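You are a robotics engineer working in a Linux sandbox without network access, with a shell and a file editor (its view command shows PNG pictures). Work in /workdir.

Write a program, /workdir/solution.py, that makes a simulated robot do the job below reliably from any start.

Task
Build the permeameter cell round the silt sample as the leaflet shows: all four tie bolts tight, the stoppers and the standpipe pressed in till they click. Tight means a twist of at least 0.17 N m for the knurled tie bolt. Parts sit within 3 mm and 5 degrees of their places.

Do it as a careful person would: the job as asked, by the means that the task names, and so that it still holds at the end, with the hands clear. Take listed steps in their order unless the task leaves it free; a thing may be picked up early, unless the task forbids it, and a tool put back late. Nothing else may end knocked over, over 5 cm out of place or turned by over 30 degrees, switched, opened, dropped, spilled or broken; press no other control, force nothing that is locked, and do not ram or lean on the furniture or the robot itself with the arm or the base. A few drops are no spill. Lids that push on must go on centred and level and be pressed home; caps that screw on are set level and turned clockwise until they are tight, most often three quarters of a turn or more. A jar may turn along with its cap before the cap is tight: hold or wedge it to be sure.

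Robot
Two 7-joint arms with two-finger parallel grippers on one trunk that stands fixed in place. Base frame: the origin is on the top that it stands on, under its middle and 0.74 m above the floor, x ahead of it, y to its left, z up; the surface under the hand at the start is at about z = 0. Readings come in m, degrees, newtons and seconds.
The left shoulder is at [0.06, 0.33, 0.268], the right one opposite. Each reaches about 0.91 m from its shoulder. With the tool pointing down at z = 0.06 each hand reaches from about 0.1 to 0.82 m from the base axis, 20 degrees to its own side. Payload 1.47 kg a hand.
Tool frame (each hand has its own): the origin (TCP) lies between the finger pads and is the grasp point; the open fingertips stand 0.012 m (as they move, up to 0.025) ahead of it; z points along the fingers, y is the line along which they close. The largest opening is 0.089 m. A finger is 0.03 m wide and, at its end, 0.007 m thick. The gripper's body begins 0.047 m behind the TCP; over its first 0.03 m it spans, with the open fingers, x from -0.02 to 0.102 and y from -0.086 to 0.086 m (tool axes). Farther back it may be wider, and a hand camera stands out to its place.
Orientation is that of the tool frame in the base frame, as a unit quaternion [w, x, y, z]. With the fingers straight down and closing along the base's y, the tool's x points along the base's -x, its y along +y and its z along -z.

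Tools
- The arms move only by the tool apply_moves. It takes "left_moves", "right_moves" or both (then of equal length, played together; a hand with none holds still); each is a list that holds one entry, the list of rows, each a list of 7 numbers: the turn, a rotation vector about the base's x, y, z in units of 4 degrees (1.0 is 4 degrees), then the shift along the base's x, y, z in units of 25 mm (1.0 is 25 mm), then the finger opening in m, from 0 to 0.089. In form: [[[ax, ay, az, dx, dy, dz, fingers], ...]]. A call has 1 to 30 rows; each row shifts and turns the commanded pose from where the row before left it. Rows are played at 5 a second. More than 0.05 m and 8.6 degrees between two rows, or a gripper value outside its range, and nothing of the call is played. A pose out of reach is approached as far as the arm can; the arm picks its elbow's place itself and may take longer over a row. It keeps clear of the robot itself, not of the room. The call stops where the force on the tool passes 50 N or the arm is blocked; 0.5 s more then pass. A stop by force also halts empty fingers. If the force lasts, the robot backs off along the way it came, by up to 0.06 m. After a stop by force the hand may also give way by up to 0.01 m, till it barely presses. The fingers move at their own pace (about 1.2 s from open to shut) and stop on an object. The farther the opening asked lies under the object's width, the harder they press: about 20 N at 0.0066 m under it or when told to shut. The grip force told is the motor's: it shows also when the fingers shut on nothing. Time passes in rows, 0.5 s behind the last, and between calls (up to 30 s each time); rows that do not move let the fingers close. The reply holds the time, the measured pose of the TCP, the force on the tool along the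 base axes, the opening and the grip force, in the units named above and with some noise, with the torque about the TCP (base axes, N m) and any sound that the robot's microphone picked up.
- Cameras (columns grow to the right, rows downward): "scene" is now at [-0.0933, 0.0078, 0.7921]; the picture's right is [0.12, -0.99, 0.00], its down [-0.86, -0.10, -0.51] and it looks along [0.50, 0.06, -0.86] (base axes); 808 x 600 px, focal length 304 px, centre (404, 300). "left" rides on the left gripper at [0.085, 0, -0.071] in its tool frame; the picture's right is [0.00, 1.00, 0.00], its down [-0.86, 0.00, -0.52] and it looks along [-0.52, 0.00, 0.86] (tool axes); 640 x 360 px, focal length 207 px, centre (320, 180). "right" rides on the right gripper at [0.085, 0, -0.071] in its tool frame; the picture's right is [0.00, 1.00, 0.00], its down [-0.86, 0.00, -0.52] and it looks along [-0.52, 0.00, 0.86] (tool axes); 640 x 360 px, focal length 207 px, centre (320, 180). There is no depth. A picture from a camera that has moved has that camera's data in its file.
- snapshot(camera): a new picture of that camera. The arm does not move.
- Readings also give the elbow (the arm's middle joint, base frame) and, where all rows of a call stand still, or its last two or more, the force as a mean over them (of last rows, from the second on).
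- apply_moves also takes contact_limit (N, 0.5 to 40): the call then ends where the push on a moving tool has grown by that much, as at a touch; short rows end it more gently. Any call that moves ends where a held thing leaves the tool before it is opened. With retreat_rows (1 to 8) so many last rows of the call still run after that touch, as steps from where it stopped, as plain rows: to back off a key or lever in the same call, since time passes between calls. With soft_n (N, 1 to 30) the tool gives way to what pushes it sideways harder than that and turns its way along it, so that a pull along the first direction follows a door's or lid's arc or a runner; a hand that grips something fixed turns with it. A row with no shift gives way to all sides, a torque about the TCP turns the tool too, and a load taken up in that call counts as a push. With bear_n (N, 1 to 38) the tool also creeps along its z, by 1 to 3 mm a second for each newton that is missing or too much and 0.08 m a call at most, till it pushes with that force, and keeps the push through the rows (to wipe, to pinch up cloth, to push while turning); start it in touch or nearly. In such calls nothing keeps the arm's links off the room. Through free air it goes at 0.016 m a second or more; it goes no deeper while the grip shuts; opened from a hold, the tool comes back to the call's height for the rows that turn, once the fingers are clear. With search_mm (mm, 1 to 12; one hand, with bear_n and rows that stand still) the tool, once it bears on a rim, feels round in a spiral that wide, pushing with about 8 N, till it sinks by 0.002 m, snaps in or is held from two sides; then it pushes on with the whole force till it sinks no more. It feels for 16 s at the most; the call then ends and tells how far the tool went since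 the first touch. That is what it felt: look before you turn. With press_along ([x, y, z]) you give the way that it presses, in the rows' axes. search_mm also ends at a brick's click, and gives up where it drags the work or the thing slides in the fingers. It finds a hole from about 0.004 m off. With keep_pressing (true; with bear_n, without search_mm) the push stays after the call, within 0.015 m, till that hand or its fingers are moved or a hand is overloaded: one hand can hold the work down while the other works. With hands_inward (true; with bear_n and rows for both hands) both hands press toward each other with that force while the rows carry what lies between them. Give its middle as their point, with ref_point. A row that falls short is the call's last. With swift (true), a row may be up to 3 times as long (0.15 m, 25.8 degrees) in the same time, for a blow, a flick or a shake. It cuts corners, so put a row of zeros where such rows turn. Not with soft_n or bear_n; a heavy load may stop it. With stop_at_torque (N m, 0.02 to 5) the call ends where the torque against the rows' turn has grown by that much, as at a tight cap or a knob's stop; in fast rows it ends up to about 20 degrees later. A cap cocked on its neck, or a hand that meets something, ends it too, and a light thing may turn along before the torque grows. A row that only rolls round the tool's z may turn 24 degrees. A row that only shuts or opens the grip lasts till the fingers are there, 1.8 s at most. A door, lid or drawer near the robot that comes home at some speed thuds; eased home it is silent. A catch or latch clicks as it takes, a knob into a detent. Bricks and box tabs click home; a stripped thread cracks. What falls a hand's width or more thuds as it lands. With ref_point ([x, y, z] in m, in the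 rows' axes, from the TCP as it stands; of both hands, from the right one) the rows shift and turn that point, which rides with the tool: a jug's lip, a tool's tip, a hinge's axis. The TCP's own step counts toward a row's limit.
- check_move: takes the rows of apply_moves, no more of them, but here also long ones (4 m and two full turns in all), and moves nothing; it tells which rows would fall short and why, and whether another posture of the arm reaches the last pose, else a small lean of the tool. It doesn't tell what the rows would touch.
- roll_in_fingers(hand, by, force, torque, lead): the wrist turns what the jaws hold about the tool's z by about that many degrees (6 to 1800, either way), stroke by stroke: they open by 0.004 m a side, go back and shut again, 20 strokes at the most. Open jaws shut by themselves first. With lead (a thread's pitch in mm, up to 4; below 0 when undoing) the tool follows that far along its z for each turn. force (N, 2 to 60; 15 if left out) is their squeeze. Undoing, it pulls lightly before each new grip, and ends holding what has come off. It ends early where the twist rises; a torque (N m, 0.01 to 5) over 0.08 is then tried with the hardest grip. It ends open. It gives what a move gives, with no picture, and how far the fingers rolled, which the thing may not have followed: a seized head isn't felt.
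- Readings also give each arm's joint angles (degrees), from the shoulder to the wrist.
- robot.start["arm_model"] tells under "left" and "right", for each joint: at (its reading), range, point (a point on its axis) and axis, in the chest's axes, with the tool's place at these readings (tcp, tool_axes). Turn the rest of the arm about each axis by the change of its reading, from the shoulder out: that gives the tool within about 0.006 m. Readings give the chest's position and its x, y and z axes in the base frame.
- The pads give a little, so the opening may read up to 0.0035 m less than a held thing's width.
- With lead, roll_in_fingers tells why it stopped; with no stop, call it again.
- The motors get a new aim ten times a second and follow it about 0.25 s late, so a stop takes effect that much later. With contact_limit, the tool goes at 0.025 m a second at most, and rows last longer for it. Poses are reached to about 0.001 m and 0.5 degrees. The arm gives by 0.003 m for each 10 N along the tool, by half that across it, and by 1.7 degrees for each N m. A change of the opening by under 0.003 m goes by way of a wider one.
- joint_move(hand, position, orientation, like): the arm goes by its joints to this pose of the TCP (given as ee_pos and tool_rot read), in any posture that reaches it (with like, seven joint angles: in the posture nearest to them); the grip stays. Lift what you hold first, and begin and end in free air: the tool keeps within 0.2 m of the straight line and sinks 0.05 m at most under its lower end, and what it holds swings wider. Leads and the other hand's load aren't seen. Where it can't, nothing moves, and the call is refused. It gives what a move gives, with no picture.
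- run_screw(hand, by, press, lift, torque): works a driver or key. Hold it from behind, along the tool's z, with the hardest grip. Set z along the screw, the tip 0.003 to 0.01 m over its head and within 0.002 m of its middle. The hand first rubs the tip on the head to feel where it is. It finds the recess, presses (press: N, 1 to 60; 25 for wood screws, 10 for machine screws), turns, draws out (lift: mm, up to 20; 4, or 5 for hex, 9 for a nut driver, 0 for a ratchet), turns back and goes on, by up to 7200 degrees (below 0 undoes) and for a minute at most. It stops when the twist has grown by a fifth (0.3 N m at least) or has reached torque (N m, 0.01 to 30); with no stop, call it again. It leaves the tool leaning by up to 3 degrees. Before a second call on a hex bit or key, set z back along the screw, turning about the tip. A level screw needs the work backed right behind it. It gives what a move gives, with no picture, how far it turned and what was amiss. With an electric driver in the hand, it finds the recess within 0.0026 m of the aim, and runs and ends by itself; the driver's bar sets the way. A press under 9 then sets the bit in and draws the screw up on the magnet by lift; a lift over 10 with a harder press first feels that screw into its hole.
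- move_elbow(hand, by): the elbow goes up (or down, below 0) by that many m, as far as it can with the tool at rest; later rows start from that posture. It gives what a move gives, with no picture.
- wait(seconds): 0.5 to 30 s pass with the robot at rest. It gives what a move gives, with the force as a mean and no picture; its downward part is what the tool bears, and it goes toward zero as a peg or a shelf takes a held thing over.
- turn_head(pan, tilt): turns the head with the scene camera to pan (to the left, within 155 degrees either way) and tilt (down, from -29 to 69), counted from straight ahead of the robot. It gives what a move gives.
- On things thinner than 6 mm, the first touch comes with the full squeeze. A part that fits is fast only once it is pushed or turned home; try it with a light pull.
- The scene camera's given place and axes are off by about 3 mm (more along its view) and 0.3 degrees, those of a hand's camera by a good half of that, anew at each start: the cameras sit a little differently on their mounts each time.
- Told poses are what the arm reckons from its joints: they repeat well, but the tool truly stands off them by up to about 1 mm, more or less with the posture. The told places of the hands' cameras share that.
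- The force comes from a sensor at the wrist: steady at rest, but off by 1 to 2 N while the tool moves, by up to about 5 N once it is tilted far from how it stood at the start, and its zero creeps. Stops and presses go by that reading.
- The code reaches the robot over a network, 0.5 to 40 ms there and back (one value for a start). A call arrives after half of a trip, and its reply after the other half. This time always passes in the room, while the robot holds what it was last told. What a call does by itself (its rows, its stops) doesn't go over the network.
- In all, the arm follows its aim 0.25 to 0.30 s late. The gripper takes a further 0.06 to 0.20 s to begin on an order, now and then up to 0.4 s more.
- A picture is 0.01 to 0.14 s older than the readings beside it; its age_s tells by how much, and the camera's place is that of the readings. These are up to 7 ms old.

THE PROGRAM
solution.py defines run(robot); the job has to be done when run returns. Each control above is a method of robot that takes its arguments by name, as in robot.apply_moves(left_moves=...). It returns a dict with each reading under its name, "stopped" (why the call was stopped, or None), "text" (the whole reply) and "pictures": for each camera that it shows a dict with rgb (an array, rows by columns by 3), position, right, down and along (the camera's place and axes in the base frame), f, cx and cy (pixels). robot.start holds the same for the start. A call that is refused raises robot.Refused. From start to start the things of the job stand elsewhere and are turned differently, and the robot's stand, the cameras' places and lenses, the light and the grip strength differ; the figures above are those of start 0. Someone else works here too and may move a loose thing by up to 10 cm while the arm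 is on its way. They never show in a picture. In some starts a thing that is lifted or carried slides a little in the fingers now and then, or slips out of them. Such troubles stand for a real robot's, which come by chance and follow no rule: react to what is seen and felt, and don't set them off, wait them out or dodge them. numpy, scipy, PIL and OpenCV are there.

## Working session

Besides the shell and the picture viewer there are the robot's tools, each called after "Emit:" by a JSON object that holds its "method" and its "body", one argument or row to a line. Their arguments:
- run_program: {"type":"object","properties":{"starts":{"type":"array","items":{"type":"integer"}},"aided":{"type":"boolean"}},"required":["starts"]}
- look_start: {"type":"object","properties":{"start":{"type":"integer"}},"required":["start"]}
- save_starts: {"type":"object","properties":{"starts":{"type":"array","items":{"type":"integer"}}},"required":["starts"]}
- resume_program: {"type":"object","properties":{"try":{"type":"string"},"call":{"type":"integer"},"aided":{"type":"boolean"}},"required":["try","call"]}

Start 0 reads:
time_s: 0.0
left_ee_pos: [0.3969, 0.2375, 0.3136]
left_tool_rot: [0.001, 0.0, 1.0, 0.0]
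left_force: [0.0, 0.0, 0.0]
left_wrist_torque: [0.0, 0.0, 0.0]
left_gripper_width: 0.0887
left_gripper_force: 0.1
left_joint angles: [48.9, -28.9, -26.3, 126.9, -12.7, 79.6, -152.2]
left_elbow: [0.0112, 0.4209, 0.547]
right_ee_pos: [0.4334, -0.3298, 0.3134]
right_tool_rot: [0.0, 0.0, 1.0, 0.0]
right_force: [0.0, 0.0, 0.0]
right_wrist_torque: [0.0, 0.0, 0.0]
right_gripper_width: 0.0887
right_gripper_force: 0.0
right_joint angles: [66.9, -37.2, -49.9, 121.7, -27.6, 85.0, -153.9]
right_elbow: [0.0379, -0.4838, 0.5221]
chest position: [0.0, 0.0002, 0.2679]
chest axes: [[1.0, 0.0, 0.0], [0.0, 1.0, 0.0], [0.0, 0.0, 1.0]]
head pan, tilt: [6.7, 59.5]
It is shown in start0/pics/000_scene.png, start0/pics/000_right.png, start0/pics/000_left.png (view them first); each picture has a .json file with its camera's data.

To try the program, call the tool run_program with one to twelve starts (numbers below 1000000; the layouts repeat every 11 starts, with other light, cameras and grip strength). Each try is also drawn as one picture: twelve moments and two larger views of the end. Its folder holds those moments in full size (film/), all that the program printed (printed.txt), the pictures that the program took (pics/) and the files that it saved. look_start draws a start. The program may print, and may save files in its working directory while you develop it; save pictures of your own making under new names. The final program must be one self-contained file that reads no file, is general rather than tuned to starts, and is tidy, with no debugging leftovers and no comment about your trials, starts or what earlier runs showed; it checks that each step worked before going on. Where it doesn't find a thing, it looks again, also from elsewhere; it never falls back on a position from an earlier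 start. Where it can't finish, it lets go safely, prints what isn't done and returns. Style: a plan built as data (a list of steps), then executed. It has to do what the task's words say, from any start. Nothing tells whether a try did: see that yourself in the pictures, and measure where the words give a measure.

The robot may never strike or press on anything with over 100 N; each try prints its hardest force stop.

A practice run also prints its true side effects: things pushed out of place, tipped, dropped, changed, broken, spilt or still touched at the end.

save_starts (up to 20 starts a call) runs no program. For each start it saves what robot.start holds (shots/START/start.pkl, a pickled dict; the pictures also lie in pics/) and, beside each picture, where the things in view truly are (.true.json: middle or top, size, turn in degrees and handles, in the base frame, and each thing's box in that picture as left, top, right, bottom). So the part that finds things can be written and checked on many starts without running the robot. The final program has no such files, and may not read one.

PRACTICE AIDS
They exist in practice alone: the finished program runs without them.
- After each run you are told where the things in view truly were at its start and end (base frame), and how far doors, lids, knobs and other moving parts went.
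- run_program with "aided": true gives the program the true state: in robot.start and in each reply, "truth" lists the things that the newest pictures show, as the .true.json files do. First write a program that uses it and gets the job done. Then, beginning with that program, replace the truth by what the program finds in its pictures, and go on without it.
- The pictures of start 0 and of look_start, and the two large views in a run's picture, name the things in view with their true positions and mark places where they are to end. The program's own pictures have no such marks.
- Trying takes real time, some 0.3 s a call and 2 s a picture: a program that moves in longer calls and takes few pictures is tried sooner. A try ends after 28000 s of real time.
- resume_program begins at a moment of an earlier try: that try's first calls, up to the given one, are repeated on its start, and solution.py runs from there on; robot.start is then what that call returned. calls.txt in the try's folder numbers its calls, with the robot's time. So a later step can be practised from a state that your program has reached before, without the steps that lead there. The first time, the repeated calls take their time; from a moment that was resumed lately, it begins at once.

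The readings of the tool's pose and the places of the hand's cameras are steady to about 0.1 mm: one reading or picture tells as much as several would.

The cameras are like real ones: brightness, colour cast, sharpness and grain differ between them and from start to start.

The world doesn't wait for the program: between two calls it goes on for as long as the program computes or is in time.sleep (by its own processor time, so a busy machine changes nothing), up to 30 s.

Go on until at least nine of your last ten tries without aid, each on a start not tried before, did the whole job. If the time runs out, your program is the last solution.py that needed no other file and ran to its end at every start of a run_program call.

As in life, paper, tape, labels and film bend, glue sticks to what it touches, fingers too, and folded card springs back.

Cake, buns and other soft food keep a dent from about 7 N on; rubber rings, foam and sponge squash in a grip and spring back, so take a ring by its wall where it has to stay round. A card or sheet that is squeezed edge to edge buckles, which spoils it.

```bash
cd /workdir; ls -laR . | head -60; for f in start0/pics/*.json; do echo $f; cat $f; echo; done; nproc; free -g; python3 -V
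```

```text
.:
total 16
drwxr-xr-x  4 agent agent 4096 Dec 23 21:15 .
drwxr-xr-x 22 root  root  4096 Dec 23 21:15 ..
drwxr-xr-x  2 agent agent 4096 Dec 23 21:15 pics
drwxr-xr-x  3 agent agent 4096 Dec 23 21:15 start0

./pics:
total 8
drwxr-xr-x 2 agent agent 4096 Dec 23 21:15 .
drwxr-xr-x 4 agent agent 4096 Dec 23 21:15 ..

./start0:
total 12
drwxr-xr-x 3 agent agent 4096 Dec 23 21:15 .
drwxr-xr-x 4 agent agent 4096 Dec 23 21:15 ..
drwxr-xr-x 2 agent agent 4096 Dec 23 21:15 pics

./start0/pics:
total 1236
drwxr-xr-x 2 agent agent   4096 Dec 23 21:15 .
drwxr-xr-x 3 agent agent   4096 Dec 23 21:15 ..
-rw-r--r-- 1 agent agent    193 Jan  1  1970 000_left.json
-rw-r--r-- 1 agent agent 373481 Jan  1  1970 000_left.png
-rw-r--r-- 1 agent agent    193 Jan  1  1970 000_right.json
-rw-r--r-- 1 agent agent 296346 Jan  1  1970 000_right.png
-rw-r--r-- 1 agent agent    198 Jan  1  1970 000_scene.json
-rw-r--r-- 1 agent agent 567694 Jan  1  1970 000_scene.png
start0/pics/000_left.json
{"position": [0.312, 0.2374, 0.3837], "right": [-0.0004, 1.0, 0.001], "down": [0.8551, -0.0002, 0.5185], "along": [0.5185, 0.001, -0.8551], "f": 206.6, "cx": 320.0, "cy": 180.0, "age_s": 0.095}
start0/pics/000_right.json
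{"position": [0.3489, -0.33, 0.3839], "right": [-0.0016, 1.0, 0.0009], "down": [0.8563, 0.0007, 0.5165], "along": [0.5165, 0.0016, -0.8563], "f": 206.6, "cx": 320.0, "cy": 180.0, "age_s": 0.11}
start0/pics/000_scene.json
{"position": [-0.0933, 0.0078, 0.7921], "right": [0.1165, -0.9932, 0.0], "down": [-0.8558, -0.1004, -0.5074], "along": [0.504, 0.0591, -0.8617], "f": 304.0, "cx": 404.0, "cy": 300.0, "age_s": 0.121}
2
               total        used        free      shared  buff/cache   available
Mem:               3           0           3           0           0           3
Swap:              0           0           0
Python 3.13.15
```

View /workdir/start0/pics/000_scene.png

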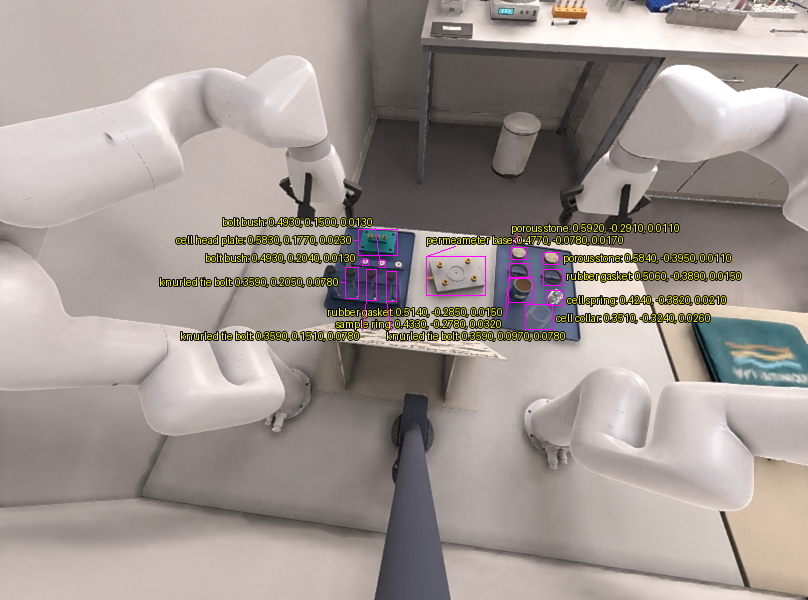

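View /workdir/start0/pics/000_right.png

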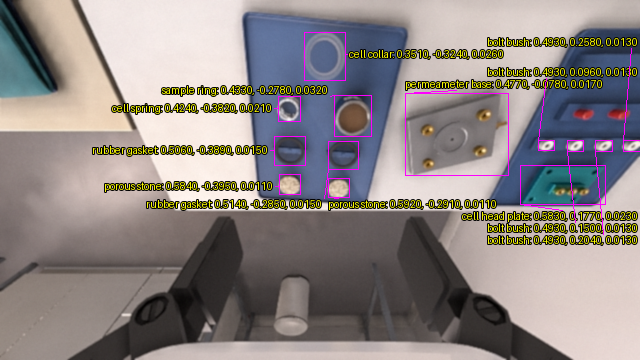

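View /workdir/start0/pics/000_left.png

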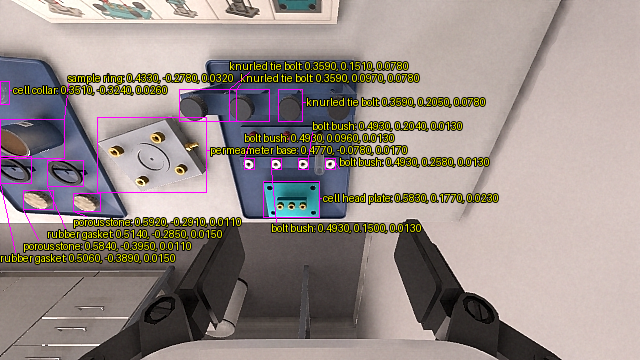

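Emit:
{"method": "save_starts", "body": {
  "starts": [0,1,2,3,4,5,6,7,8,9,10]
}}

```text
shots/0: start.pkl, pics/000_scene.true.json, pics/000_right.true.json, pics/000_left.true.json
shots/1: start.pkl, pics/000_scene.true.json, pics/000_right.true.json, pics/000_left.true.json
shots/2: start.pkl, pics/000_scene.true.json, pics/000_right.true.json, pics/000_left.true.json
shots/3: start.pkl, pics/000_scene.true.json, pics/000_right.true.json, pics/000_left.true.json
shots/4: start.pkl, pics/000_scene.true.json, pics/000_right.true.json, pics/000_left.true.json
shots/5: start.pkl, pics/000_scene.true.json, pics/000_right.true.json, pics/000_left.true.json
shots/6: start.pkl, pics/000_scene.true.json, pics/000_right.true.json, pics/000_left.true.json
shots/7: start.pkl, pics/000_scene.true.json, pics/000_right.true.json, pics/000_left.true.json
shots/8: start.pkl, pics/000_scene.true.json, pics/000_right.true.json, pics/000_left.true.json
shots/9: start.pkl, pics/000_scene.true.json, pics/000_right.true.json, pics/000_left.true.json
shots/10: start.pkl, pics/000_scene.true.json, pics/000_right.true.json, pics/000_left.true.json
```

```bash
cd /workdir; ls -la shots/0 shots/0/pics; cat shots/0/pics/*.true.json; python3 -c "
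import pickle
d=pickle.load(open('shots/0/start.pkl','rb'))
for k,v in d.items():
    if k=='pictures':
        for c,p in v.items(): print(c,{a:(b if a!='rgb' else b.shape) for a,b in p.items()})
    else: print(k,v)
"; pip list 2>/dev/null
```

```text
shots/0:
total 2788
drwxr-xr-x  3 agent agent    4096 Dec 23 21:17 .
drwxr-xr-x 13 agent agent    4096 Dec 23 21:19 ..
drwxr-xr-x  2 agent agent    4096 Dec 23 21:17 pics
-rw-r--r--  1 agent agent 2841550 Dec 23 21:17 start.pkl

shots/0/pics:
total 1216
drwxr-xr-x 2 agent agent   4096 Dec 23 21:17 .
drwxr-xr-x 3 agent agent   4096 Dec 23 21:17 ..
-rw-r--r-- 1 agent agent    193 Jan  1  1970 000_left.json
-rw-r--r-- 1 agent agent 361802 Jan  1  1970 000_left.png
-rw-r--r-- 1 agent agent   2757 Jan  1  1970 000_left.true.json
-rw-r--r-- 1 agent agent    193 Jan  1  1970 000_right.json
-rw-r--r-- 1 agent agent 276962 Jan  1  1970 000_right.png
-rw-r--r-- 1 agent agent   2714 Jan  1  1970 000_right.true.json
-rw-r--r-- 1 agent agent    198 Jan  1  1970 000_scene.json
-rw-r--r-- 1 agent agent 567068 Jan  1  1970 000_scene.png
-rw-r--r-- 1 agent agent   2748 Jan  1  1970 000_scene.true.json
{"time_s": 0.0, "things": [{"name": "permeameter base", "centre": [0.477, -0.078, 0.017], "size": [0.172, 0.116, 0.033], "yaw": 107.0, "tilt": 0, "foot_top_z": [0.0, 0.033], "box": [97, 117, 206, 192]}, {"name": "porous stone", "centre": [0.592, -0.291, 0.011], "size": [0.044, 0.044, 0.013], "yaw": 85.0, "tilt": 0, "foot_top_z": [0.004, 0.017], "box": [73, 193, 100, 211]}, {"name": "rubber gasket", "centre": [0.514, -0.285, 0.015], "size": [0.058, 0.058, 0.005], "yaw": 85.0, "tilt": 0, "foot_top_z": [0.012, 0.017], "box": [47, 160, 83, 186]}, {"name": "sample ring", "centre": [0.433, -0.278, 0.032], "size": [0.054, 0.054, 0.056], "yaw": 85.0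, "tilt": 0, "foot_top_z": [0.004, 0.06], "box": [0, 119, 64, 158]}, {"name": "porous stone", "centre": [0.584, -0.395, 0.011], "size": [0.044, 0.044, 0.013], "yaw": 85.0, "tilt": 0, "foot_top_z": [0.004, 0.017], "box": [23, 190, 53, 209]}, {"name": "rubber gasket", "centre": [0.506, -0.389, 0.015], "size": [0.058, 0.058, 0.005], "yaw": 85.0, "tilt": 0, "foot_top_z": [0.012, 0.017], "box": [0, 156, 31, 183]}, {"name": "cell spring", "centre": [0.424, -0.382, 0.021], "size": [0.034, 0.034, 0.034], "yaw": 85.0, "tilt": 0, "foot_top_z": [0.004, 0.038]}, {"name": "cell collar", "centre": [0.351, -0.324, 0.026], "size": [0.058, 0.058, 0.044], "yaw": 85.0, "tilt": 0, "foot_top_z": [0.004, 0.048], "box": [0, 81, 9, 104]}, {"name": "cell head plate", "centre": [0.583, 0.177, 0.023], "size": [0.116, 0.092, 0.037], "yaw": 90.0, "tilt": 0, "foot_top_z": [0.004, 0.041], "box": [263, 181, 319, 217]}, {"name": "bolt bush", "centre": [0.493, 0.096, 0.013], "size": [0.019, 0.019, 0.013], "yaw": 90.0, "tilt": 0, "foot_top_z": [0.006, 0.019], "box": [244, 158, 254, 169]}, {"name": "bolt bush", "centre": [0.493, 0.15, 0.013], "size": [0.019, 0.019, 0.013], "yaw": 90.0, "tilt": 0, "foot_top_z": [0.006, 0.019], "box": [271, 158, 281, 169]}, {"name": "bolt bush", "centre": [0.493, 0.204, 0.013], "size": [0.019, 0.019, 0.013], "yaw": 90.0, "tilt": 0, "foot_top_z": [0.006, 0.019], "box": [298, 158, 308, 169]}, {"name": "bolt bush", "centre": [0.493, 0.258, 0.013], "size": [0.019, 0.019, 0.013], "yaw": 90.0, "tilt": 0, "foot_top_z": [0.006, 0.019], "box": [325, 158, 335, 169]}, {"name": "knurled tie bolt", "centre": [0.359, 0.097, 0.078], "size": [0.025, 0.025, 0.148], "yaw": 90.0, "tilt": 0, "foot_top_z": [0.004, 0.152], "box": [179, 89, 236, 121]}, {"name": "knurled tie bolt", "centre": [0.359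, 0.151, 0.078], "size": [0.025, 0.025, 0.148], "yaw": 90.0, "tilt": 0, "foot_top_z": [0.004, 0.152], "box": [229, 89, 269, 121]}, {"name": "knurled tie bolt", "centre": [0.359, 0.205, 0.078], "size": [0.025, 0.025, 0.148], "yaw": 90.0, "tilt": 0, "foot_top_z": [0.004, 0.152], "box": [278, 89, 302, 121]}]}{"time_s": 0.0, "things": [{"name": "permeameter base", "centre": [0.477, -0.078, 0.017], "size": [0.172, 0.116, 0.033], "yaw": 107.0, "tilt": 0, "foot_top_z": [0.0, 0.033], "box": [405, 93, 508, 175]}, {"name": "porous stone", "centre": [0.592, -0.291, 0.011], "size": [0.044, 0.044, 0.013], "yaw": 85.0, "tilt": 0, "foot_top_z": [0.004, 0.017], "box": [328, 178, 349, 197]}, {"name": "rubber gasket", "centre": [0.514, -0.285, 0.015], "size": [0.058, 0.058, 0.005], "yaw": 85.0, "tilt": 0, "foot_top_z": [0.012, 0.017], "box": [328, 141, 358, 169]}, {"name": "sample ring", "centre": [0.433, -0.278, 0.032], "size": [0.054, 0.054, 0.056], "yaw": 85.0, "tilt": 0, "foot_top_z": [0.004, 0.06], "box": [334, 95, 371, 136]}, {"name": "porous stone", "centre": [0.584, -0.395, 0.011], "size": [0.044, 0.044, 0.013], "yaw": 85.0, "tilt": 0, "foot_top_z": [0.004, 0.017], "box": [279, 174, 300, 194]}, {"name": "rubber gasket", "centre": [0.506, -0.389, 0.015], "size": [0.058, 0.058, 0.005], "yaw": 85.0, "tilt": 0, "foot_top_z": [0.012, 0.017], "box": [274, 136, 305, 165]}, {"name": "cell spring", "centre": [0.424, -0.382, 0.021], "size": [0.034, 0.034, 0.034], "yaw": 85.0, "tilt": 0, "foot_top_z": [0.004, 0.038], "box": [278, 96, 300, 121]}, {"name": "cell collar", "centre": [0.351, -0.324, 0.026], "size": [0.058, 0.058, 0.044], "yaw": 85.0, "tilt": 0, "foot_top_z": [0.004, 0.048], "box": [304, 32, 345, 80]}, {"name": "cell head plate", "centre": [0.583, 0.177, 0.023], "size": [0.116, 0.092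, 0.037], "yaw": 90.0, "tilt": 0, "foot_top_z": [0.004, 0.041], "box": [520, 165, 605, 204]}, {"name": "bolt bush", "centre": [0.493, 0.096, 0.013], "size": [0.019, 0.019, 0.013], "yaw": 90.0, "tilt": 0, "foot_top_z": [0.006, 0.019], "box": [538, 140, 554, 150]}, {"name": "bolt bush", "centre": [0.493, 0.15, 0.013], "size": [0.019, 0.019, 0.013], "yaw": 90.0, "tilt": 0, "foot_top_z": [0.006, 0.019], "box": [567, 140, 583, 151]}, {"name": "bolt bush", "centre": [0.493, 0.204, 0.013], "size": [0.019, 0.019, 0.013], "yaw": 90.0, "tilt": 0, "foot_top_z": [0.006, 0.019], "box": [595, 140, 612, 151]}, {"name": "bolt bush", "centre": [0.493, 0.258, 0.013], "size": [0.019, 0.019, 0.013], "yaw": 90.0, "tilt": 0, "foot_top_z": [0.006, 0.019], "box": [623, 140, 640, 151]}, {"name": "knurled tie bolt", "centre": [0.359, 0.097, 0.078], "size": [0.025, 0.025, 0.148], "yaw": 90.0, "tilt": 0, "foot_top_z": [0.004, 0.152]}, {"name": "knurled tie bolt", "centre": [0.359, 0.151, 0.078], "size": [0.025, 0.025, 0.148], "yaw": 90.0, "tilt": 0, "foot_top_z": [0.004, 0.152]}, {"name": "knurled tie bolt", "centre": [0.359, 0.205, 0.078], "size": [0.025, 0.025, 0.148], "yaw": 90.0, "tilt": 0, "foot_top_z": [0.004, 0.152]}]}{"time_s": 0.0, "things": [{"name": "permeameter base", "centre": [0.477, -0.078, 0.017], "size": [0.172, 0.116, 0.033], "yaw": 107.0, "tilt": 0, "foot_top_z": [0.0, 0.033], "box": [426, 256, 485, 295]}, {"name": "porous stone", "centre": [0.592, -0.291, 0.011], "size": [0.044, 0.044, 0.013], "yaw": 85.0, "tilt": 0, "foot_top_z": [0.004, 0.017], "box": [511, 247, 526, 259]}, {"name": "rubber gasket", "centre": [0.514, -0.285, 0.015], "size": [0.058, 0.058, 0.005], "yaw": 85.0, "tilt": 0, "foot_top_z": [0.012, 0.017], "box": [509, 263, 528, 278]}, {"name": "sample ring", "centre":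 [0.433, -0.278, 0.032], "size": [0.054, 0.054, 0.056], "yaw": 85.0, "tilt": 0, "foot_top_z": [0.004, 0.06], "box": [508, 277, 533, 302]}, {"name": "porous stone", "centre": [0.584, -0.395, 0.011], "size": [0.044, 0.044, 0.013], "yaw": 85.0, "tilt": 0, "foot_top_z": [0.004, 0.017], "box": [543, 252, 559, 264]}, {"name": "rubber gasket", "centre": [0.506, -0.389, 0.015], "size": [0.058, 0.058, 0.005], "yaw": 85.0, "tilt": 0, "foot_top_z": [0.012, 0.017], "box": [543, 269, 562, 285]}, {"name": "cell spring", "centre": [0.424, -0.382, 0.021], "size": [0.034, 0.034, 0.034], "yaw": 85.0, "tilt": 0, "foot_top_z": [0.004, 0.038], "box": [547, 290, 563, 305]}, {"name": "cell collar", "centre": [0.351, -0.324, 0.026], "size": [0.058, 0.058, 0.044], "yaw": 85.0, "tilt": 0, "foot_top_z": [0.004, 0.048], "box": [525, 304, 552, 329]}, {"name": "cell head plate", "centre": [0.583, 0.177, 0.023], "size": [0.116, 0.092, 0.037], "yaw": 90.0, "tilt": 0, "foot_top_z": [0.004, 0.041], "box": [358, 229, 397, 255]}, {"name": "bolt bush", "centre": [0.493, 0.096, 0.013], "size": [0.019, 0.019, 0.013], "yaw": 90.0, "tilt": 0, "foot_top_z": [0.006, 0.019]}, {"name": "bolt bush", "centre": [0.493, 0.15, 0.013], "size": [0.019, 0.019, 0.013], "yaw": 90.0, "tilt": 0, "foot_top_z": [0.006, 0.019], "box": [379, 260, 385, 267]}, {"name": "bolt bush", "centre": [0.493, 0.204, 0.013], "size": [0.019, 0.019, 0.013], "yaw": 90.0, "tilt": 0, "foot_top_z": [0.006, 0.019], "box": [362, 259, 368, 265]}, {"name": "bolt bush", "centre": [0.493, 0.258, 0.013], "size": [0.019, 0.019, 0.013], "yaw": 90.0, "tilt": 0, "foot_top_z": [0.006, 0.019]}, {"name": "knurled tie bolt", "centre": [0.359, 0.097, 0.078], "size": [0.025, 0.025, 0.148], "yaw": 90.0, "tilt": 0, "foot_top_z": [0.004, 0.152], "box": [386, 271, 396,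 301]}, {"name": "knurled tie bolt", "centre": [0.359, 0.151, 0.078], "size": [0.025, 0.025, 0.148], "yaw": 90.0, "tilt": 0, "foot_top_z": [0.004, 0.152], "box": [366, 269, 376, 300]}, {"name": "knurled tie bolt", "centre": [0.359, 0.205, 0.078], "size": [0.025, 0.025, 0.148], "yaw": 90.0, "tilt": 0, "foot_top_z": [0.004, 0.152], "box": [345, 267, 358, 298]}]}stopped None
text time_s: 0.0
left_ee_pos: [0.3969, 0.2375, 0.3136]
left_tool_rot: [0.001, 0.0, 1.0, 0.0]
left_force: [0.0, 0.0, 0.0]
left_wrist_torque: [0.0, 0.0, 0.0]
left_gripper_width: 0.0887
left_gripper_force: 0.1
left_joint angles: [48.9, -28.9, -26.3, 126.9, -12.7, 79.6, -152.2]
left_elbow: [0.0112, 0.4209, 0.547]
right_ee_pos: [0.4334, -0.3298, 0.3134]
right_tool_rot: [0.0, 0.0, 1.0, 0.0]
right_force: [0.0, 0.0, 0.0]
right_wrist_torque: [0.0, 0.0, 0.0]
right_gripper_width: 0.0887
right_gripper_force: 0.0
right_joint angles: [66.9, -37.2, -49.9, 121.7, -27.6, 85.0, -153.9]
right_elbow: [0.0379, -0.4838, 0.5221]
chest position: [0.0, 0.0002, 0.2679]
chest axes: [[1.0, 0.0, 0.0], [0.0, 1.0, 0.0], [0.0, 0.0, 1.0]]
head pan, tilt: [6.7, 59.5]
time_s 0.0
left_ee_pos [0.3969, 0.2375, 0.3136]
left_tool_rot [0.001, 0.0, 1.0, 0.0]
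left_force [0.0, 0.0, 0.0]
left_wrist_torque [0.0, 0.0, 0.0]
left_gripper_width 0.0887
left_gripper_force 0.1
left_joint angles [48.9, -28.9, -26.3, 126.9, -12.7, 79.6, -152.2]
left_elbow [0.0112, 0.4209, 0.547]
right_ee_pos [0.4334, -0.3298, 0.3134]
right_tool_rot [0.0, 0.0, 1.0, 0.0]
right_force [0.0, 0.0, 0.0]
right_wrist_torque [0.0, 0.0, 0.0]
right_gripper_width 0.0887
right_gripper_force 0.0
right_joint angles [66.9, -37.2, -49.9, 121.7, -27.6, 85.0, -153.9]
right_elbow [0.0379, -0.4838, 0.5221]
chest position [0.0, 0.0002, 0.2679]
chest axes [[1.0, 0.0, 0.0], [0.0, 1.0, 0.0], [0.0, 0.0, 1.0]]
head pan, tilt [6.7, 59.5]
scene {'position': array([-0.0933,  0.0078,  0.7921]), 'right': array([ 0.1165, -0.9932,  0.    ]), 'down': array([-0.8558, -0.1004, -0.5074]), 'along': array([ 0.504 ,  0.0591, -0.8617]), 'f': 304.0, 'cx': 404.0, 'cy': 300.0, 'age_s': 0.121, 'rgb': (600, 808, 3)}
right {'position': array([ 0.3489, -0.33  ,  0.3839]), 'right': array([-1.6e-03,  1.0e+00,  9.0e-04]), 'down': array([8.563e-01, 7.000e-04, 5.165e-01]), 'along': array([ 0.5165,  0.0016, -0.8563]), 'f': 206.6, 'cx': 320.0, 'cy': 180.0, 'age_s': 0.11, 'rgb': (360, 640, 3)}
left {'position': array([0.312 , 0.2374, 0.3837]), 'right': array([-4.e-04,  1.e+00,  1.e-03]), 'down': array([ 8.551e-01, -2.000e-04,  5.185e-01]), 'along': array([ 0.5185,  0.001 , -0.8551]), 'f': 206.6, 'cx': 320.0, 'cy': 180.0, 'age_s': 0.095, 'rgb': (360, 640, 3)}
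arm_model {'left': {'at': [48.88, -28.95, -26.31, 126.91, -12.66, 79.63, -152.23], 'range': [[-175.0, 175.0], [-116.0, 118.0], [-175.0, 175.0], [-3.0, 181.0], [-175.0, 175.0], [-95.0, 178.0], [-175.0, 175.0]], 'point': [[0.06, 0.33, 0.0], [0.06, 0.33, 0.0], [-0.0333, 0.4368, 0.2564], [0.0113, 0.4211, 0.2792], [0.3294, 0.2728, 0.2925], [0.3294, 0.2728, 0.2925], [0.3968, 0.2374, 0.1956]], 'axis': [[0.0, 0.0, -1.0], [0.7533, 0.6576, 0.0], [0.3183, -0.3646, -0.8751], [0.4203, 0.8817, -0.2145], [-0.8706, 0.4584, 0.1785], [0.4661, 0.8847, 0.0011], [-0.0018, -0.0003, 1.0]], 'slides': [False, False, False, False, False, False, False], 'tcp': [0.397, 0.2374, 0.0458], 'tool_axes': [[-1.0, 0.0003, -0.0018], [0.0003, 1.0, 0.0003], [0.0018, 0.0003, -1.0]]}, 'right': {'at': [66.9, -37.24, -49.88, 121.72, -27.64, 85.04, -153.9], 'range': [[-175.0, 175.0], [-116.0, 118.0], [-175.0, 175.0], [-3.0, 181.0], [-175.0, 175.0], [-95.0, 178.0], [-175.0, 175.0]], 'point': [[0.06, -0.33, 0.0], [0.06, -0.33, 0.0], [-0.0096, -0.4931, 0.2333], [0.0379, -0.4841, 0.2538], [0.3654, -0.3634, 0.2924], [0.3654, -0.3634, 0.2924], [0.4336, -0.3299, 0.1954]], 'axis': [[0.0, 0.0, 1.0], [-0.9198, 0.3923, 0.0], [-0.2374, -0.5567, 0.7961], [-0.354, 0.8127, 0.4628], [0.8943, 0.439, -0.0868], [-0.4406, 0.8977, 0.0007], [-0.0007, 0.0004, -1.0]], 'slides': [False, False, False, False, False, False, False], 'tcp': [0.4335, -0.3298, 0.0456], 'tool_axes': [[-1.0, -0.0007, 0.0007], [-0.0007, 1.0, 0.0004], [-0.0007, 0.0004, -1.0]]}}
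```

```bash
cd /workdir; python3 -c "
import json,glob,pickle
for s in range(11):
    d=pickle.load(open(f'shots/{s}/start.pkl','rb'))
    print('START',s,d['left_ee_pos'],d['right_ee_pos'],d['left_tool_rot'],d['right_tool_rot'],d['head pan, tilt'],d['chest position'],[ (c,p['f']) for c,p in d['pictures'].items()], d['pictures']['scene']['position'])
    seen={}
    for f in glob.glob(f'shots/{s}/pics/*.true.json'):
        for t in json.load(open(f))['things']:
            seen[(t['name'],tuple(t['centre']))]=t
    for k in sorted(seen): print('   ',k,seen[k]['size'],seen[k]['yaw'],seen[k]['foot_top_z'])
"
python3 -c "
from PIL import Image
import numpy as np
ims=[Image.open(f'/workdir/shots/{s}/pics/000_scene.png').crop((200,150,640,420)) for s in range(11)]
W=Image.new('RGB',(440*3,270*4))
for i,m in enumerate(ims): W.paste(m,((i%3)*440,(i//3)*270))
W.save('/tmp/scenes.png')
"
```

```text
START 0 [0.3969, 0.2375, 0.3136] [0.4334, -0.3298, 0.3134] [0.001, 0.0, 1.0, 0.0] [0.0, 0.0, 1.0, 0.0] [6.7, 59.5] [0.0, 0.0002, 0.2679] [('scene', 304.0), ('right', 206.6), ('left', 206.6)] [-0.0933  0.0078  0.7921]
    ('bolt bush', (0.493, 0.096, 0.013)) [0.019, 0.019, 0.013] 90.0 [0.006, 0.019]
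    ('bolt bush', (0.493, 0.15, 0.013)) [0.019, 0.019, 0.013] 90.0 [0.006, 0.019]
    ('bolt bush', (0.493, 0.204, 0.013)) [0.019, 0.019, 0.013] 90.0 [0.006, 0.019]
    ('bolt bush', (0.493, 0.258, 0.013)) [0.019, 0.019, 0.013] 90.0 [0.006, 0.019]
    ('cell collar', (0.351, -0.324, 0.026)) [0.058, 0.058, 0.044] 85.0 [0.004, 0.048]
    ('cell head plate', (0.583, 0.177, 0.023)) [0.116, 0.092, 0.037] 90.0 [0.004, 0.041]
    ('cell spring', (0.424, -0.382, 0.021)) [0.034, 0.034, 0.034] 85.0 [0.004, 0.038]
    ('knurled tie bolt', (0.359, 0.097, 0.078)) [0.025, 0.025, 0.148] 90.0 [0.004, 0.152]
    ('knurled tie bolt', (0.359, 0.151, 0.078)) [0.025, 0.025, 0.148] 90.0 [0.004, 0.152]
    ('knurled tie bolt', (0.359, 0.205, 0.078)) [0.025, 0.025, 0.148] 90.0 [0.004, 0.152]
    ('permeameter base', (0.477, -0.078, 0.017)) [0.172, 0.116, 0.033] 107.0 [0.0, 0.033]
    ('porous stone', (0.584, -0.395, 0.011)) [0.044, 0.044, 0.013] 85.0 [0.004, 0.017]
    ('porous stone', (0.592, -0.291, 0.011)) [0.044, 0.044, 0.013] 85.0 [0.004, 0.017]
    ('rubber gasket', (0.506, -0.389, 0.015)) [0.058, 0.058, 0.005] 85.0 [0.012, 0.017]
    ('rubber gasket', (0.514, -0.285, 0.015)) [0.058, 0.058, 0.005] 85.0 [0.012, 0.017]
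    ('sample ring', (0.433, -0.278, 0.032)) [0.054, 0.054, 0.056] 85.0 [0.004, 0.06]
START 1 [0.4129, 0.2865, 0.2952] [0.3756, -0.1106, 0.3399] [0.0, 0.0, 1.0, 0.0] [0.0, 0.0, 1.0, 0.0] [-1.4, 55.4] [-0.0, -0.0001, 0.2682] [('scene', 315.6), ('right', 206.6), ('left', 206.6)] [-0.0884 -0.0017  0.7971]
    ('bolt bush', (0.483, 0.16, 0.013)) [0.019, 0.019, 0.013] 88.0 [0.006, 0.019]
    ('bolt bush', (0.485, 0.214, 0.013)) [0.019, 0.019, 0.013] 88.0 [0.006, 0.019]
    ('bolt bush', (0.486, 0.268, 0.013)) [0.019, 0.019, 0.013] 88.0 [0.006, 0.019]
    ('bolt bush', (0.488, 0.322, 0.013)) [0.019, 0.019, 0.013] 88.0 [0.006, 0.019]
    ('cell collar', (0.354, -0.302, 0.026)) [0.058, 0.058, 0.044] 87.0 [0.004, 0.048]
    ('cell head plate', (0.575, 0.238, 0.023)) [0.116, 0.092, 0.037] 88.0 [0.004, 0.041]
    ('cell spring', (0.429, -0.358, 0.021)) [0.034, 0.034, 0.034] 87.0 [0.004, 0.038]
    ('knurled tie bolt', (0.349, 0.164, 0.078)) [0.025, 0.025, 0.148] 88.0 [0.004, 0.152]
    ('knurled tie bolt', (0.351, 0.218, 0.078)) [0.025, 0.025, 0.148] 88.0 [0.004, 0.152]
    ('knurled tie bolt', (0.352, 0.272, 0.078)) [0.025, 0.025, 0.148] 88.0 [0.004, 0.152]
    ('permeameter base', (0.515, -0.032, 0.017)) [0.172, 0.116, 0.033] 64.0 [0.0, 0.033]
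    ('porous stone', (0.589, -0.366, 0.011)) [0.044, 0.044, 0.013] 87.0 [0.004, 0.017]
    ('porous stone', (0.594, -0.262, 0.011)) [0.044, 0.044, 0.013] 87.0 [0.004, 0.017]
    ('rubber gasket', (0.511, -0.362, 0.015)) [0.058, 0.058, 0.005] 87.0 [0.012, 0.017]
    ('rubber gasket', (0.516, -0.258, 0.015)) [0.058, 0.058, 0.005] 87.0 [0.012, 0.017]
    ('sample ring', (0.434, -0.254, 0.032)) [0.054, 0.054, 0.056] 87.0 [0.004, 0.06]
START 2 [0.4136, 0.2631, 0.3426] [0.3864, -0.0656, 0.3434] [0.0, 0.0, 1.0, 0.0] [0.002, -0.002, 1.0, 0.0] [5.5, 56.1] [0.0001, 0.0001, 0.2679] [('scene', 316.8), ('right', 206.6), ('left', 206.6)] [-0.0894  0.0068  0.7962]
    ('bolt bush', (0.477, 0.188, 0.013)) [0.019, 0.019, 0.013] 84.0 [0.006, 0.019]
    ('bolt bush', (0.483, 0.241, 0.013)) [0.019, 0.019, 0.013] 84.0 [0.006, 0.019]
    ('bolt bush', (0.488, 0.295, 0.013)) [0.019, 0.019, 0.013] 84.0 [0.006, 0.019]
    ('bolt bush', (0.494, 0.349, 0.013)) [0.019, 0.019, 0.013] 84.0 [0.006, 0.019]
    ('cell collar', (0.353, -0.334, 0.026)) [0.058, 0.058, 0.044] 84.0 [0.004, 0.048]
    ('cell head plate', (0.575, 0.259, 0.023)) [0.116, 0.092, 0.037] 84.0 [0.004, 0.041]
    ('cell spring', (0.425, -0.394, 0.021)) [0.034, 0.034, 0.034] 84.0 [0.004, 0.038]
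    ('knurled tie bolt', (0.344, 0.201, 0.078)) [0.025, 0.025, 0.148] 84.0 [0.004, 0.152]
    ('knurled tie bolt', (0.35, 0.255, 0.078)) [0.025, 0.025, 0.148] 84.0 [0.004, 0.152]
    ('knurled tie bolt', (0.355, 0.309, 0.078)) [0.025, 0.025, 0.148] 84.0 [0.004, 0.152]
    ('permeameter base', (0.511, -0.05, 0.017)) [0.172, 0.116, 0.033] 60.0 [0.0, 0.033]
    ('porous stone', (0.584, -0.411, 0.011)) [0.044, 0.044, 0.013] 84.0 [0.004, 0.017]
    ('porous stone', (0.595, -0.308, 0.011)) [0.044, 0.044, 0.013] 84.0 [0.004, 0.017]
    ('rubber gasket', (0.506, -0.403, 0.015)) [0.058, 0.058, 0.005] 84.0 [0.012, 0.017]
    ('rubber gasket', (0.518, -0.299, 0.015)) [0.058, 0.058, 0.005] 84.0 [0.012, 0.017]
    ('sample ring', (0.436, -0.29, 0.032)) [0.054, 0.054, 0.056] 84.0 [0.004, 0.06]
START 3 [0.4121, 0.4761, 0.2971] [0.4619, -0.008, 0.3789] [-0.001, -0.001, 1.0, -0.001] [0.0, 0.0, 1.0, -0.001] [4.9, 55.0] [-0.0001, -0.0, 0.268] [('scene', 312.2), ('right', 206.6), ('left', 206.6)] [-0.0882  0.0062  0.7976]
    ('bolt bush', (0.479, 0.264, 0.013)) [0.019, 0.019, 0.013] 90.0 [0.006, 0.019]
    ('bolt bush', (0.479, 0.318, 0.013)) [0.019, 0.019, 0.013] 90.0 [0.006, 0.019]
    ('bolt bush', (0.479, 0.372, 0.013)) [0.019, 0.019, 0.013] 90.0 [0.006, 0.019]
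    ('bolt bush', (0.479, 0.426, 0.013)) [0.019, 0.019, 0.013] 90.0 [0.006, 0.019]
    ('cell collar', (0.352, -0.192, 0.026)) [0.058, 0.058, 0.044] 87.0 [0.004, 0.048]
    ('cell head plate', (0.569, 0.345, 0.023)) [0.116, 0.092, 0.037] 90.0 [0.004, 0.041]
    ('cell spring', (0.427, -0.248, 0.021)) [0.034, 0.034, 0.034] 87.0 [0.004, 0.038]
    ('knurled tie bolt', (0.345, 0.264, 0.078)) [0.025, 0.025, 0.148] 90.0 [0.004, 0.152]
    ('knurled tie bolt', (0.345, 0.318, 0.078)) [0.025, 0.025, 0.148] 90.0 [0.004, 0.152]
    ('knurled tie bolt', (0.345, 0.372, 0.078)) [0.025, 0.025, 0.148] 90.0 [0.004, 0.152]
    ('permeameter base', (0.468, 0.097, 0.017)) [0.172, 0.116, 0.033] 86.0 [0.0, 0.033]
    ('porous stone', (0.587, -0.257, 0.011)) [0.044, 0.044, 0.013] 87.0 [0.004, 0.017]
    ('porous stone', (0.593, -0.153, 0.011)) [0.044, 0.044, 0.013] 87.0 [0.004, 0.017]
    ('rubber gasket', (0.509, -0.253, 0.015)) [0.058, 0.058, 0.005] 87.0 [0.012, 0.017]
    ('rubber gasket', (0.515, -0.149, 0.015)) [0.058, 0.058, 0.005] 87.0 [0.012, 0.017]
    ('sample ring', (0.433, -0.144, 0.032)) [0.054, 0.054, 0.056] 87.0 [0.004, 0.06]
START 4 [0.3494, 0.1771, 0.3734] [0.3681, -0.1327, 0.3904] [0.0, 0.0, 1.0, 0.0] [0.0, 0.0, 1.0, 0.0] [-6.5, 53.7] [-0.0001, -0.0001, 0.268] [('scene', 304.4), ('right', 206.6), ('left', 206.6)] [-0.0871 -0.0082  0.7993]
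    ('bolt bush', (0.494, 0.22, 0.013)) [0.019, 0.019, 0.013] 90.0 [0.006, 0.019]
    ('bolt bush', (0.494, 0.274, 0.013)) [0.019, 0.019, 0.013] 90.0 [0.006, 0.019]
    ('bolt bush', (0.495, 0.112, 0.013)) [0.019, 0.019, 0.013] 90.0 [0.006, 0.019]
    ('bolt bush', (0.495, 0.166, 0.013)) [0.019, 0.019, 0.013] 90.0 [0.006, 0.019]
    ('cell collar', (0.352, -0.302, 0.026)) [0.058, 0.058, 0.044] 91.0 [0.004, 0.048]
    ('cell head plate', (0.585, 0.193, 0.023)) [0.116, 0.092, 0.037] 90.0 [0.004, 0.041]
    ('cell spring', (0.431, -0.352, 0.021)) [0.034, 0.034, 0.034] 91.0 [0.004, 0.038]
    ('knurled tie bolt', (0.36, 0.219, 0.078)) [0.025, 0.025, 0.148] 90.0 [0.004, 0.152]
    ('knurled tie bolt', (0.361, 0.111, 0.078)) [0.025, 0.025, 0.148] 90.0 [0.004, 0.152]
    ('knurled tie bolt', (0.361, 0.165, 0.078)) [0.025, 0.025, 0.148] 90.0 [0.004, 0.152]
    ('permeameter base', (0.405, -0.064, 0.017)) [0.172, 0.116, 0.033] 85.0 [0.0, 0.033]
    ('porous stone', (0.588, -0.244, 0.011)) [0.044, 0.044, 0.013] 91.0 [0.004, 0.017]
    ('porous stone', (0.591, -0.348, 0.011)) [0.044, 0.044, 0.013] 91.0 [0.004, 0.017]
    ('rubber gasket', (0.51, -0.246, 0.015)) [0.058, 0.058, 0.005] 91.0 [0.012, 0.017]
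    ('rubber gasket', (0.513, -0.35, 0.015)) [0.058, 0.058, 0.005] 91.0 [0.012, 0.017]
    ('sample ring', (0.428, -0.248, 0.032)) [0.054, 0.054, 0.056] 91.0 [0.004, 0.06]
START 5 [0.3715, 0.3889, 0.3203] [0.5496, -0.3305, 0.3205] [0.0, 0.0, 1.0, 0.0] [0.001, 0.001, 1.0, 0.0] [11.3, 61.0] [0.0002, 0.0001, 0.2678] [('scene', 393.8), ('right', 206.6), ('left', 206.6)] [-0.0958  0.0128  0.7904]
    ('bolt bush', (0.475, 0.498, 0.013)) [0.019, 0.019, 0.013] 91.0 [0.006, 0.019]
    ('bolt bush', (0.476, 0.444, 0.013)) [0.019, 0.019, 0.013] 91.0 [0.006, 0.019]
    ('bolt bush', (0.477, 0.39, 0.013)) [0.019, 0.019, 0.013] 91.0 [0.006, 0.019]
    ('bolt bush', (0.478, 0.336, 0.013)) [0.019, 0.019, 0.013] 91.0 [0.006, 0.019]
    ('cell collar', (0.339, -0.082, 0.026)) [0.058, 0.058, 0.044] 91.0 [0.004, 0.048]
    ('cell head plate', (0.567, 0.419, 0.023)) [0.116, 0.092, 0.037] 91.0 [0.004, 0.041]
    ('cell spring', (0.418, -0.133, 0.021)) [0.034, 0.034, 0.034] 91.0 [0.004, 0.038]
    ('knurled tie bolt', (0.342, 0.442, 0.078)) [0.025, 0.025, 0.148] 91.0 [0.004, 0.152]
    ('knurled tie bolt', (0.343, 0.388, 0.078)) [0.025, 0.025, 0.148] 91.0 [0.004, 0.152]
    ('knurled tie bolt', (0.344, 0.334, 0.078)) [0.025, 0.025, 0.148] 91.0 [0.004, 0.152]
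    ('permeameter base', (0.473, 0.179, 0.017)) [0.172, 0.116, 0.033] 102.0 [0.0, 0.033]
    ('porous stone', (0.577, -0.027, 0.011)) [0.044, 0.044, 0.013] 91.0 [0.004, 0.017]
    ('porous stone', (0.578, -0.131, 0.011)) [0.044, 0.044, 0.013] 91.0 [0.004, 0.017]
    ('rubber gasket', (0.499, -0.028, 0.015)) [0.058, 0.058, 0.005] 91.0 [0.012, 0.017]
    ('rubber gasket', (0.5, -0.132, 0.015)) [0.058, 0.058, 0.005] 91.0 [0.012, 0.017]
    ('sample ring', (0.417, -0.029, 0.032)) [0.054, 0.054, 0.056] 91.0 [0.004, 0.06]
START 6 [0.3944, 0.4167, 0.3173] [0.4594, -0.054, 0.3537] [0.001, 0.0, 1.0, 0.001] [0.001, 0.001, 1.0, 0.0] [9.4, 54.9] [-0.0, -0.0001, 0.268] [('scene', 356.3), ('right', 206.6), ('left', 206.6)] [-0.0888  0.0118  0.7977]
    ('bolt bush', (0.481, 0.293, 0.013)) [0.019, 0.019, 0.013] 86.0 [0.006, 0.019]
    ('bolt bush', (0.484, 0.347, 0.013)) [0.019, 0.019, 0.013] 86.0 [0.006, 0.019]
    ('bolt bush', (0.488, 0.401, 0.013)) [0.019, 0.019, 0.013] 86.0 [0.006, 0.019]
    ('bolt bush', (0.492, 0.455, 0.013)) [0.019, 0.019, 0.013] 86.0 [0.006, 0.019]
    ('cell collar', (0.359, -0.217, 0.026)) [0.058, 0.058, 0.044] 89.0 [0.004, 0.048]
    ('cell head plate', (0.576, 0.368, 0.023)) [0.116, 0.092, 0.037] 86.0 [0.004, 0.041]
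    ('cell spring', (0.436, -0.271, 0.021)) [0.034, 0.034, 0.034] 89.0 [0.004, 0.038]
    ('knurled tie bolt', (0.347, 0.302, 0.078)) [0.025, 0.025, 0.148] 86.0 [0.004, 0.152]
    ('knurled tie bolt', (0.351, 0.356, 0.078)) [0.025, 0.025, 0.148] 86.0 [0.004, 0.152]
    ('knurled tie bolt', (0.354, 0.41, 0.078)) [0.025, 0.025, 0.148] 86.0 [0.004, 0.152]
    ('permeameter base', (0.492, 0.056, 0.017)) [0.172, 0.116, 0.033] 57.0 [0.0, 0.033]
    ('porous stone', (0.596, -0.273, 0.011)) [0.044, 0.044, 0.013] 89.0 [0.004, 0.017]
    ('porous stone', (0.598, -0.169, 0.011)) [0.044, 0.044, 0.013] 89.0 [0.004, 0.017]
    ('rubber gasket', (0.518, -0.272, 0.015)) [0.058, 0.058, 0.005] 89.0 [0.012, 0.017]
    ('rubber gasket', (0.52, -0.168, 0.015)) [0.058, 0.058, 0.005] 89.0 [0.012, 0.017]
    ('sample ring', (0.438, -0.167, 0.032)) [0.054, 0.054, 0.056] 89.0 [0.004, 0.06]
START 7 [0.3196, 0.227, 0.3773] [0.3866, -0.0633, 0.328] [-0.001, -0.001, 1.0, 0.001] [0.0, 0.0, 1.0, 0.0] [-0.2, 55.0] [-0.0, -0.0, 0.2679] [('scene', 308.0), ('right', 206.6), ('left', 206.6)] [-8.790e-02 -2.000e-04  7.976e-01]
    ('bolt bush', (0.475, 0.171, 0.013)) [0.019, 0.019, 0.013] 86.0 [0.006, 0.019]
    ('bolt bush', (0.479, 0.225, 0.013)) [0.019, 0.019, 0.013] 86.0 [0.006, 0.019]
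    ('bolt bush', (0.483, 0.278, 0.013)) [0.019, 0.019, 0.013] 86.0 [0.006, 0.019]
    ('bolt bush', (0.487, 0.332, 0.013)) [0.019, 0.019, 0.013] 86.0 [0.006, 0.019]
    ('cell collar', (0.347, -0.319, 0.026)) [0.058, 0.058, 0.044] 86.0 [0.004, 0.048]
    ('cell head plate', (0.571, 0.245, 0.023)) [0.116, 0.092, 0.037] 86.0 [0.004, 0.041]
    ('cell spring', (0.421, -0.376, 0.021)) [0.034, 0.034, 0.034] 86.0 [0.004, 0.038]
    ('knurled tie bolt', (0.341, 0.181, 0.078)) [0.025, 0.025, 0.148] 86.0 [0.004, 0.152]
    ('knurled tie bolt', (0.345, 0.235, 0.078)) [0.025, 0.025, 0.148] 86.0 [0.004, 0.152]
    ('knurled tie bolt', (0.35, 0.289, 0.078)) [0.025, 0.025, 0.148] 86.0 [0.004, 0.152]
    ('permeameter base', (0.428, -0.027, 0.017)) [0.172, 0.116, 0.033] 72.0 [0.0, 0.033]
    ('porous stone', (0.581, -0.387, 0.011)) [0.044, 0.044, 0.013] 86.0 [0.004, 0.017]
    ('porous stone', (0.588, -0.284, 0.011)) [0.044, 0.044, 0.013] 86.0 [0.004, 0.017]
    ('rubber gasket', (0.503, -0.382, 0.015)) [0.058, 0.058, 0.005] 86.0 [0.012, 0.017]
    ('rubber gasket', (0.51, -0.278, 0.015)) [0.058, 0.058, 0.005] 86.0 [0.012, 0.017]
    ('sample ring', (0.428, -0.273, 0.032)) [0.054, 0.054, 0.056] 86.0 [0.004, 0.06]
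START 8 [0.4064, 0.221, 0.2971] [0.3861, -0.0687, 0.359] [0.0, -0.001, 1.0, 0.0] [0.0, 0.002, 1.0, 0.0] [-2.6, 54.7] [-0.0001, -0.0001, 0.268] [('scene', 324.7), ('right', 206.6), ('left', 206.6)] [-0.0877 -0.0033  0.798 ]
    ('bolt bush', (0.483, 0.186, 0.013)) [0.019, 0.019, 0.013] 89.0 [0.006, 0.019]
    ('bolt bush', (0.484, 0.24, 0.013)) [0.019, 0.019, 0.013] 89.0 [0.006, 0.019]
    ('bolt bush', (0.485, 0.294, 0.013)) [0.019, 0.019, 0.013] 89.0 [0.006, 0.019]
    ('bolt bush', (0.487, 0.348, 0.013)) [0.019, 0.019, 0.013] 89.0 [0.006, 0.019]
    ('cell collar', (0.352, -0.357, 0.026)) [0.058, 0.058, 0.044] 92.0 [0.004, 0.048]
    ('cell head plate', (0.575, 0.265, 0.023)) [0.116, 0.092, 0.037] 89.0 [0.004, 0.041]
    ('cell spring', (0.431, -0.407, 0.021)) [0.034, 0.034, 0.034] 92.0 [0.004, 0.038]
    ('knurled tie bolt', (0.349, 0.189, 0.078)) [0.025, 0.025, 0.148] 89.0 [0.004, 0.152]
    ('knurled tie bolt', (0.35, 0.243, 0.078)) [0.025, 0.025, 0.148] 89.0 [0.004, 0.152]
    ('knurled tie bolt', (0.351, 0.297, 0.078)) [0.025, 0.025, 0.148] 89.0 [0.004, 0.152]
    ('permeameter base', (0.453, -0.074, 0.017)) [0.172, 0.116, 0.033] 71.0 [0.0, 0.033]
    ('porous stone', (0.588, -0.299, 0.011)) [0.044, 0.044, 0.013] 92.0 [0.004, 0.017]
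    ('porous stone', (0.591, -0.403, 0.011)) [0.044, 0.044, 0.013] 92.0 [0.004, 0.017]
    ('rubber gasket', (0.51, -0.301, 0.015)) [0.058, 0.058, 0.005] 92.0 [0.012, 0.017]
    ('rubber gasket', (0.513, -0.405, 0.015)) [0.058, 0.058, 0.005] 92.0 [0.012, 0.017]
    ('sample ring', (0.428, -0.303, 0.032)) [0.054, 0.054, 0.056] 92.0 [0.004, 0.06]
START 9 [0.3516, 0.172, 0.385] [0.5498, -0.3302, 0.3571] [0.0, 0.0, 1.0, 0.0] [0.001, 0.001, 1.0, 0.0] [4.9, 54.9] [0.0001, -0.0001, 0.2681] [('scene', 302.8), ('right', 206.6), ('left', 206.6)] [-0.0881  0.0061  0.7978]
    ('bolt bush', (0.48, 0.178, 0.013)) [0.019, 0.019, 0.013] 90.0 [0.006, 0.019]
    ('bolt bush', (0.48, 0.232, 0.013)) [0.019, 0.019, 0.013] 90.0 [0.006, 0.019]
    ('bolt bush', (0.48, 0.286, 0.013)) [0.019, 0.019, 0.013] 90.0 [0.006, 0.019]
    ('bolt bush', (0.481, 0.124, 0.013)) [0.019, 0.019, 0.013] 90.0 [0.006, 0.019]
    ('cell collar', (0.35, -0.326, 0.026)) [0.058, 0.058, 0.044] 93.0 [0.004, 0.048]
    ('cell head plate', (0.57, 0.205, 0.023)) [0.116, 0.092, 0.037] 90.0 [0.004, 0.041]
    ('cell spring', (0.431, -0.375, 0.021)) [0.034, 0.034, 0.034] 93.0 [0.004, 0.038]
    ('knurled tie bolt', (0.346, 0.177, 0.078)) [0.025, 0.025, 0.148] 90.0 [0.004, 0.152]
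    ('knurled tie bolt', (0.346, 0.231, 0.078)) [0.025, 0.025, 0.148] 90.0 [0.004, 0.152]
    ('knurled tie bolt', (0.347, 0.123, 0.078)) [0.025, 0.025, 0.148] 90.0 [0.004, 0.152]
    ('permeameter base', (0.415, -0.042, 0.017)) [0.172, 0.116, 0.033] 72.0 [0.0, 0.033]
    ('porous stone', (0.586, -0.263, 0.011)) [0.044, 0.044, 0.013] 93.0 [0.004, 0.017]
    ('porous stone', (0.591, -0.367, 0.011)) [0.044, 0.044, 0.013] 93.0 [0.004, 0.017]
    ('rubber gasket', (0.508, -0.267, 0.015)) [0.058, 0.058, 0.005] 93.0 [0.012, 0.017]
    ('rubber gasket', (0.513, -0.371, 0.015)) [0.058, 0.058, 0.005] 93.0 [0.012, 0.017]
    ('sample ring', (0.426, -0.271, 0.032)) [0.054, 0.054, 0.056] 93.0 [0.004, 0.06]
START 10 [0.401, 0.4272, 0.3399] [0.3896, -0.0417, 0.3031] [0.0, 0.001, 1.0, 0.0] [0.0, 0.0, 1.0, 0.0] [10.8, 56.5] [-0.0, 0.0, 0.268] [('scene', 368.5), ('right', 206.6), ('left', 206.6)] [-0.0907  0.0133  0.7957]
    ('bolt bush', (0.467, 0.255, 0.013)) [0.019, 0.019, 0.013] 90.0 [0.006, 0.019]
    ('bolt bush', (0.467, 0.309, 0.013)) [0.019, 0.019, 0.013] 90.0 [0.006, 0.019]
    ('bolt bush', (0.467, 0.363, 0.013)) [0.019, 0.019, 0.013] 90.0 [0.006, 0.019]
    ('bolt bush', (0.467, 0.417, 0.013)) [0.019, 0.019, 0.013] 90.0 [0.006, 0.019]
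    ('cell collar', (0.345, -0.241, 0.026)) [0.058, 0.058, 0.044] 91.0 [0.004, 0.048]
    ('cell head plate', (0.557, 0.336, 0.023)) [0.116, 0.092, 0.037] 90.0 [0.004, 0.041]
    ('cell spring', (0.424, -0.291, 0.021)) [0.034, 0.034, 0.034] 91.0 [0.004, 0.038]
    ('knurled tie bolt', (0.333, 0.255, 0.078)) [0.025, 0.025, 0.148] 90.0 [0.004, 0.152]
    ('knurled tie bolt', (0.333, 0.309, 0.078)) [0.025, 0.025, 0.148] 90.0 [0.004, 0.152]
    ('knurled tie bolt', (0.333, 0.363, 0.078)) [0.025, 0.025, 0.148] 90.0 [0.004, 0.152]
    ('permeameter base', (0.444, 0.059, 0.017)) [0.172, 0.116, 0.033] 83.0 [0.0, 0.033]
    ('porous stone', (0.581, -0.184, 0.011)) [0.044, 0.044, 0.013] 91.0 [0.004, 0.017]
    ('porous stone', (0.584, -0.288, 0.011)) [0.044, 0.044, 0.013] 91.0 [0.004, 0.017]
    ('rubber gasket', (0.504, -0.185, 0.015)) [0.058, 0.058, 0.005] 91.0 [0.012, 0.017]
    ('rubber gasket', (0.506, -0.289, 0.015)) [0.058, 0.058, 0.005] 91.0 [0.012, 0.017]
    ('sample ring', (0.422, -0.187, 0.032)) [0.054, 0.054, 0.056] 91.0 [0.004, 0.06]
```

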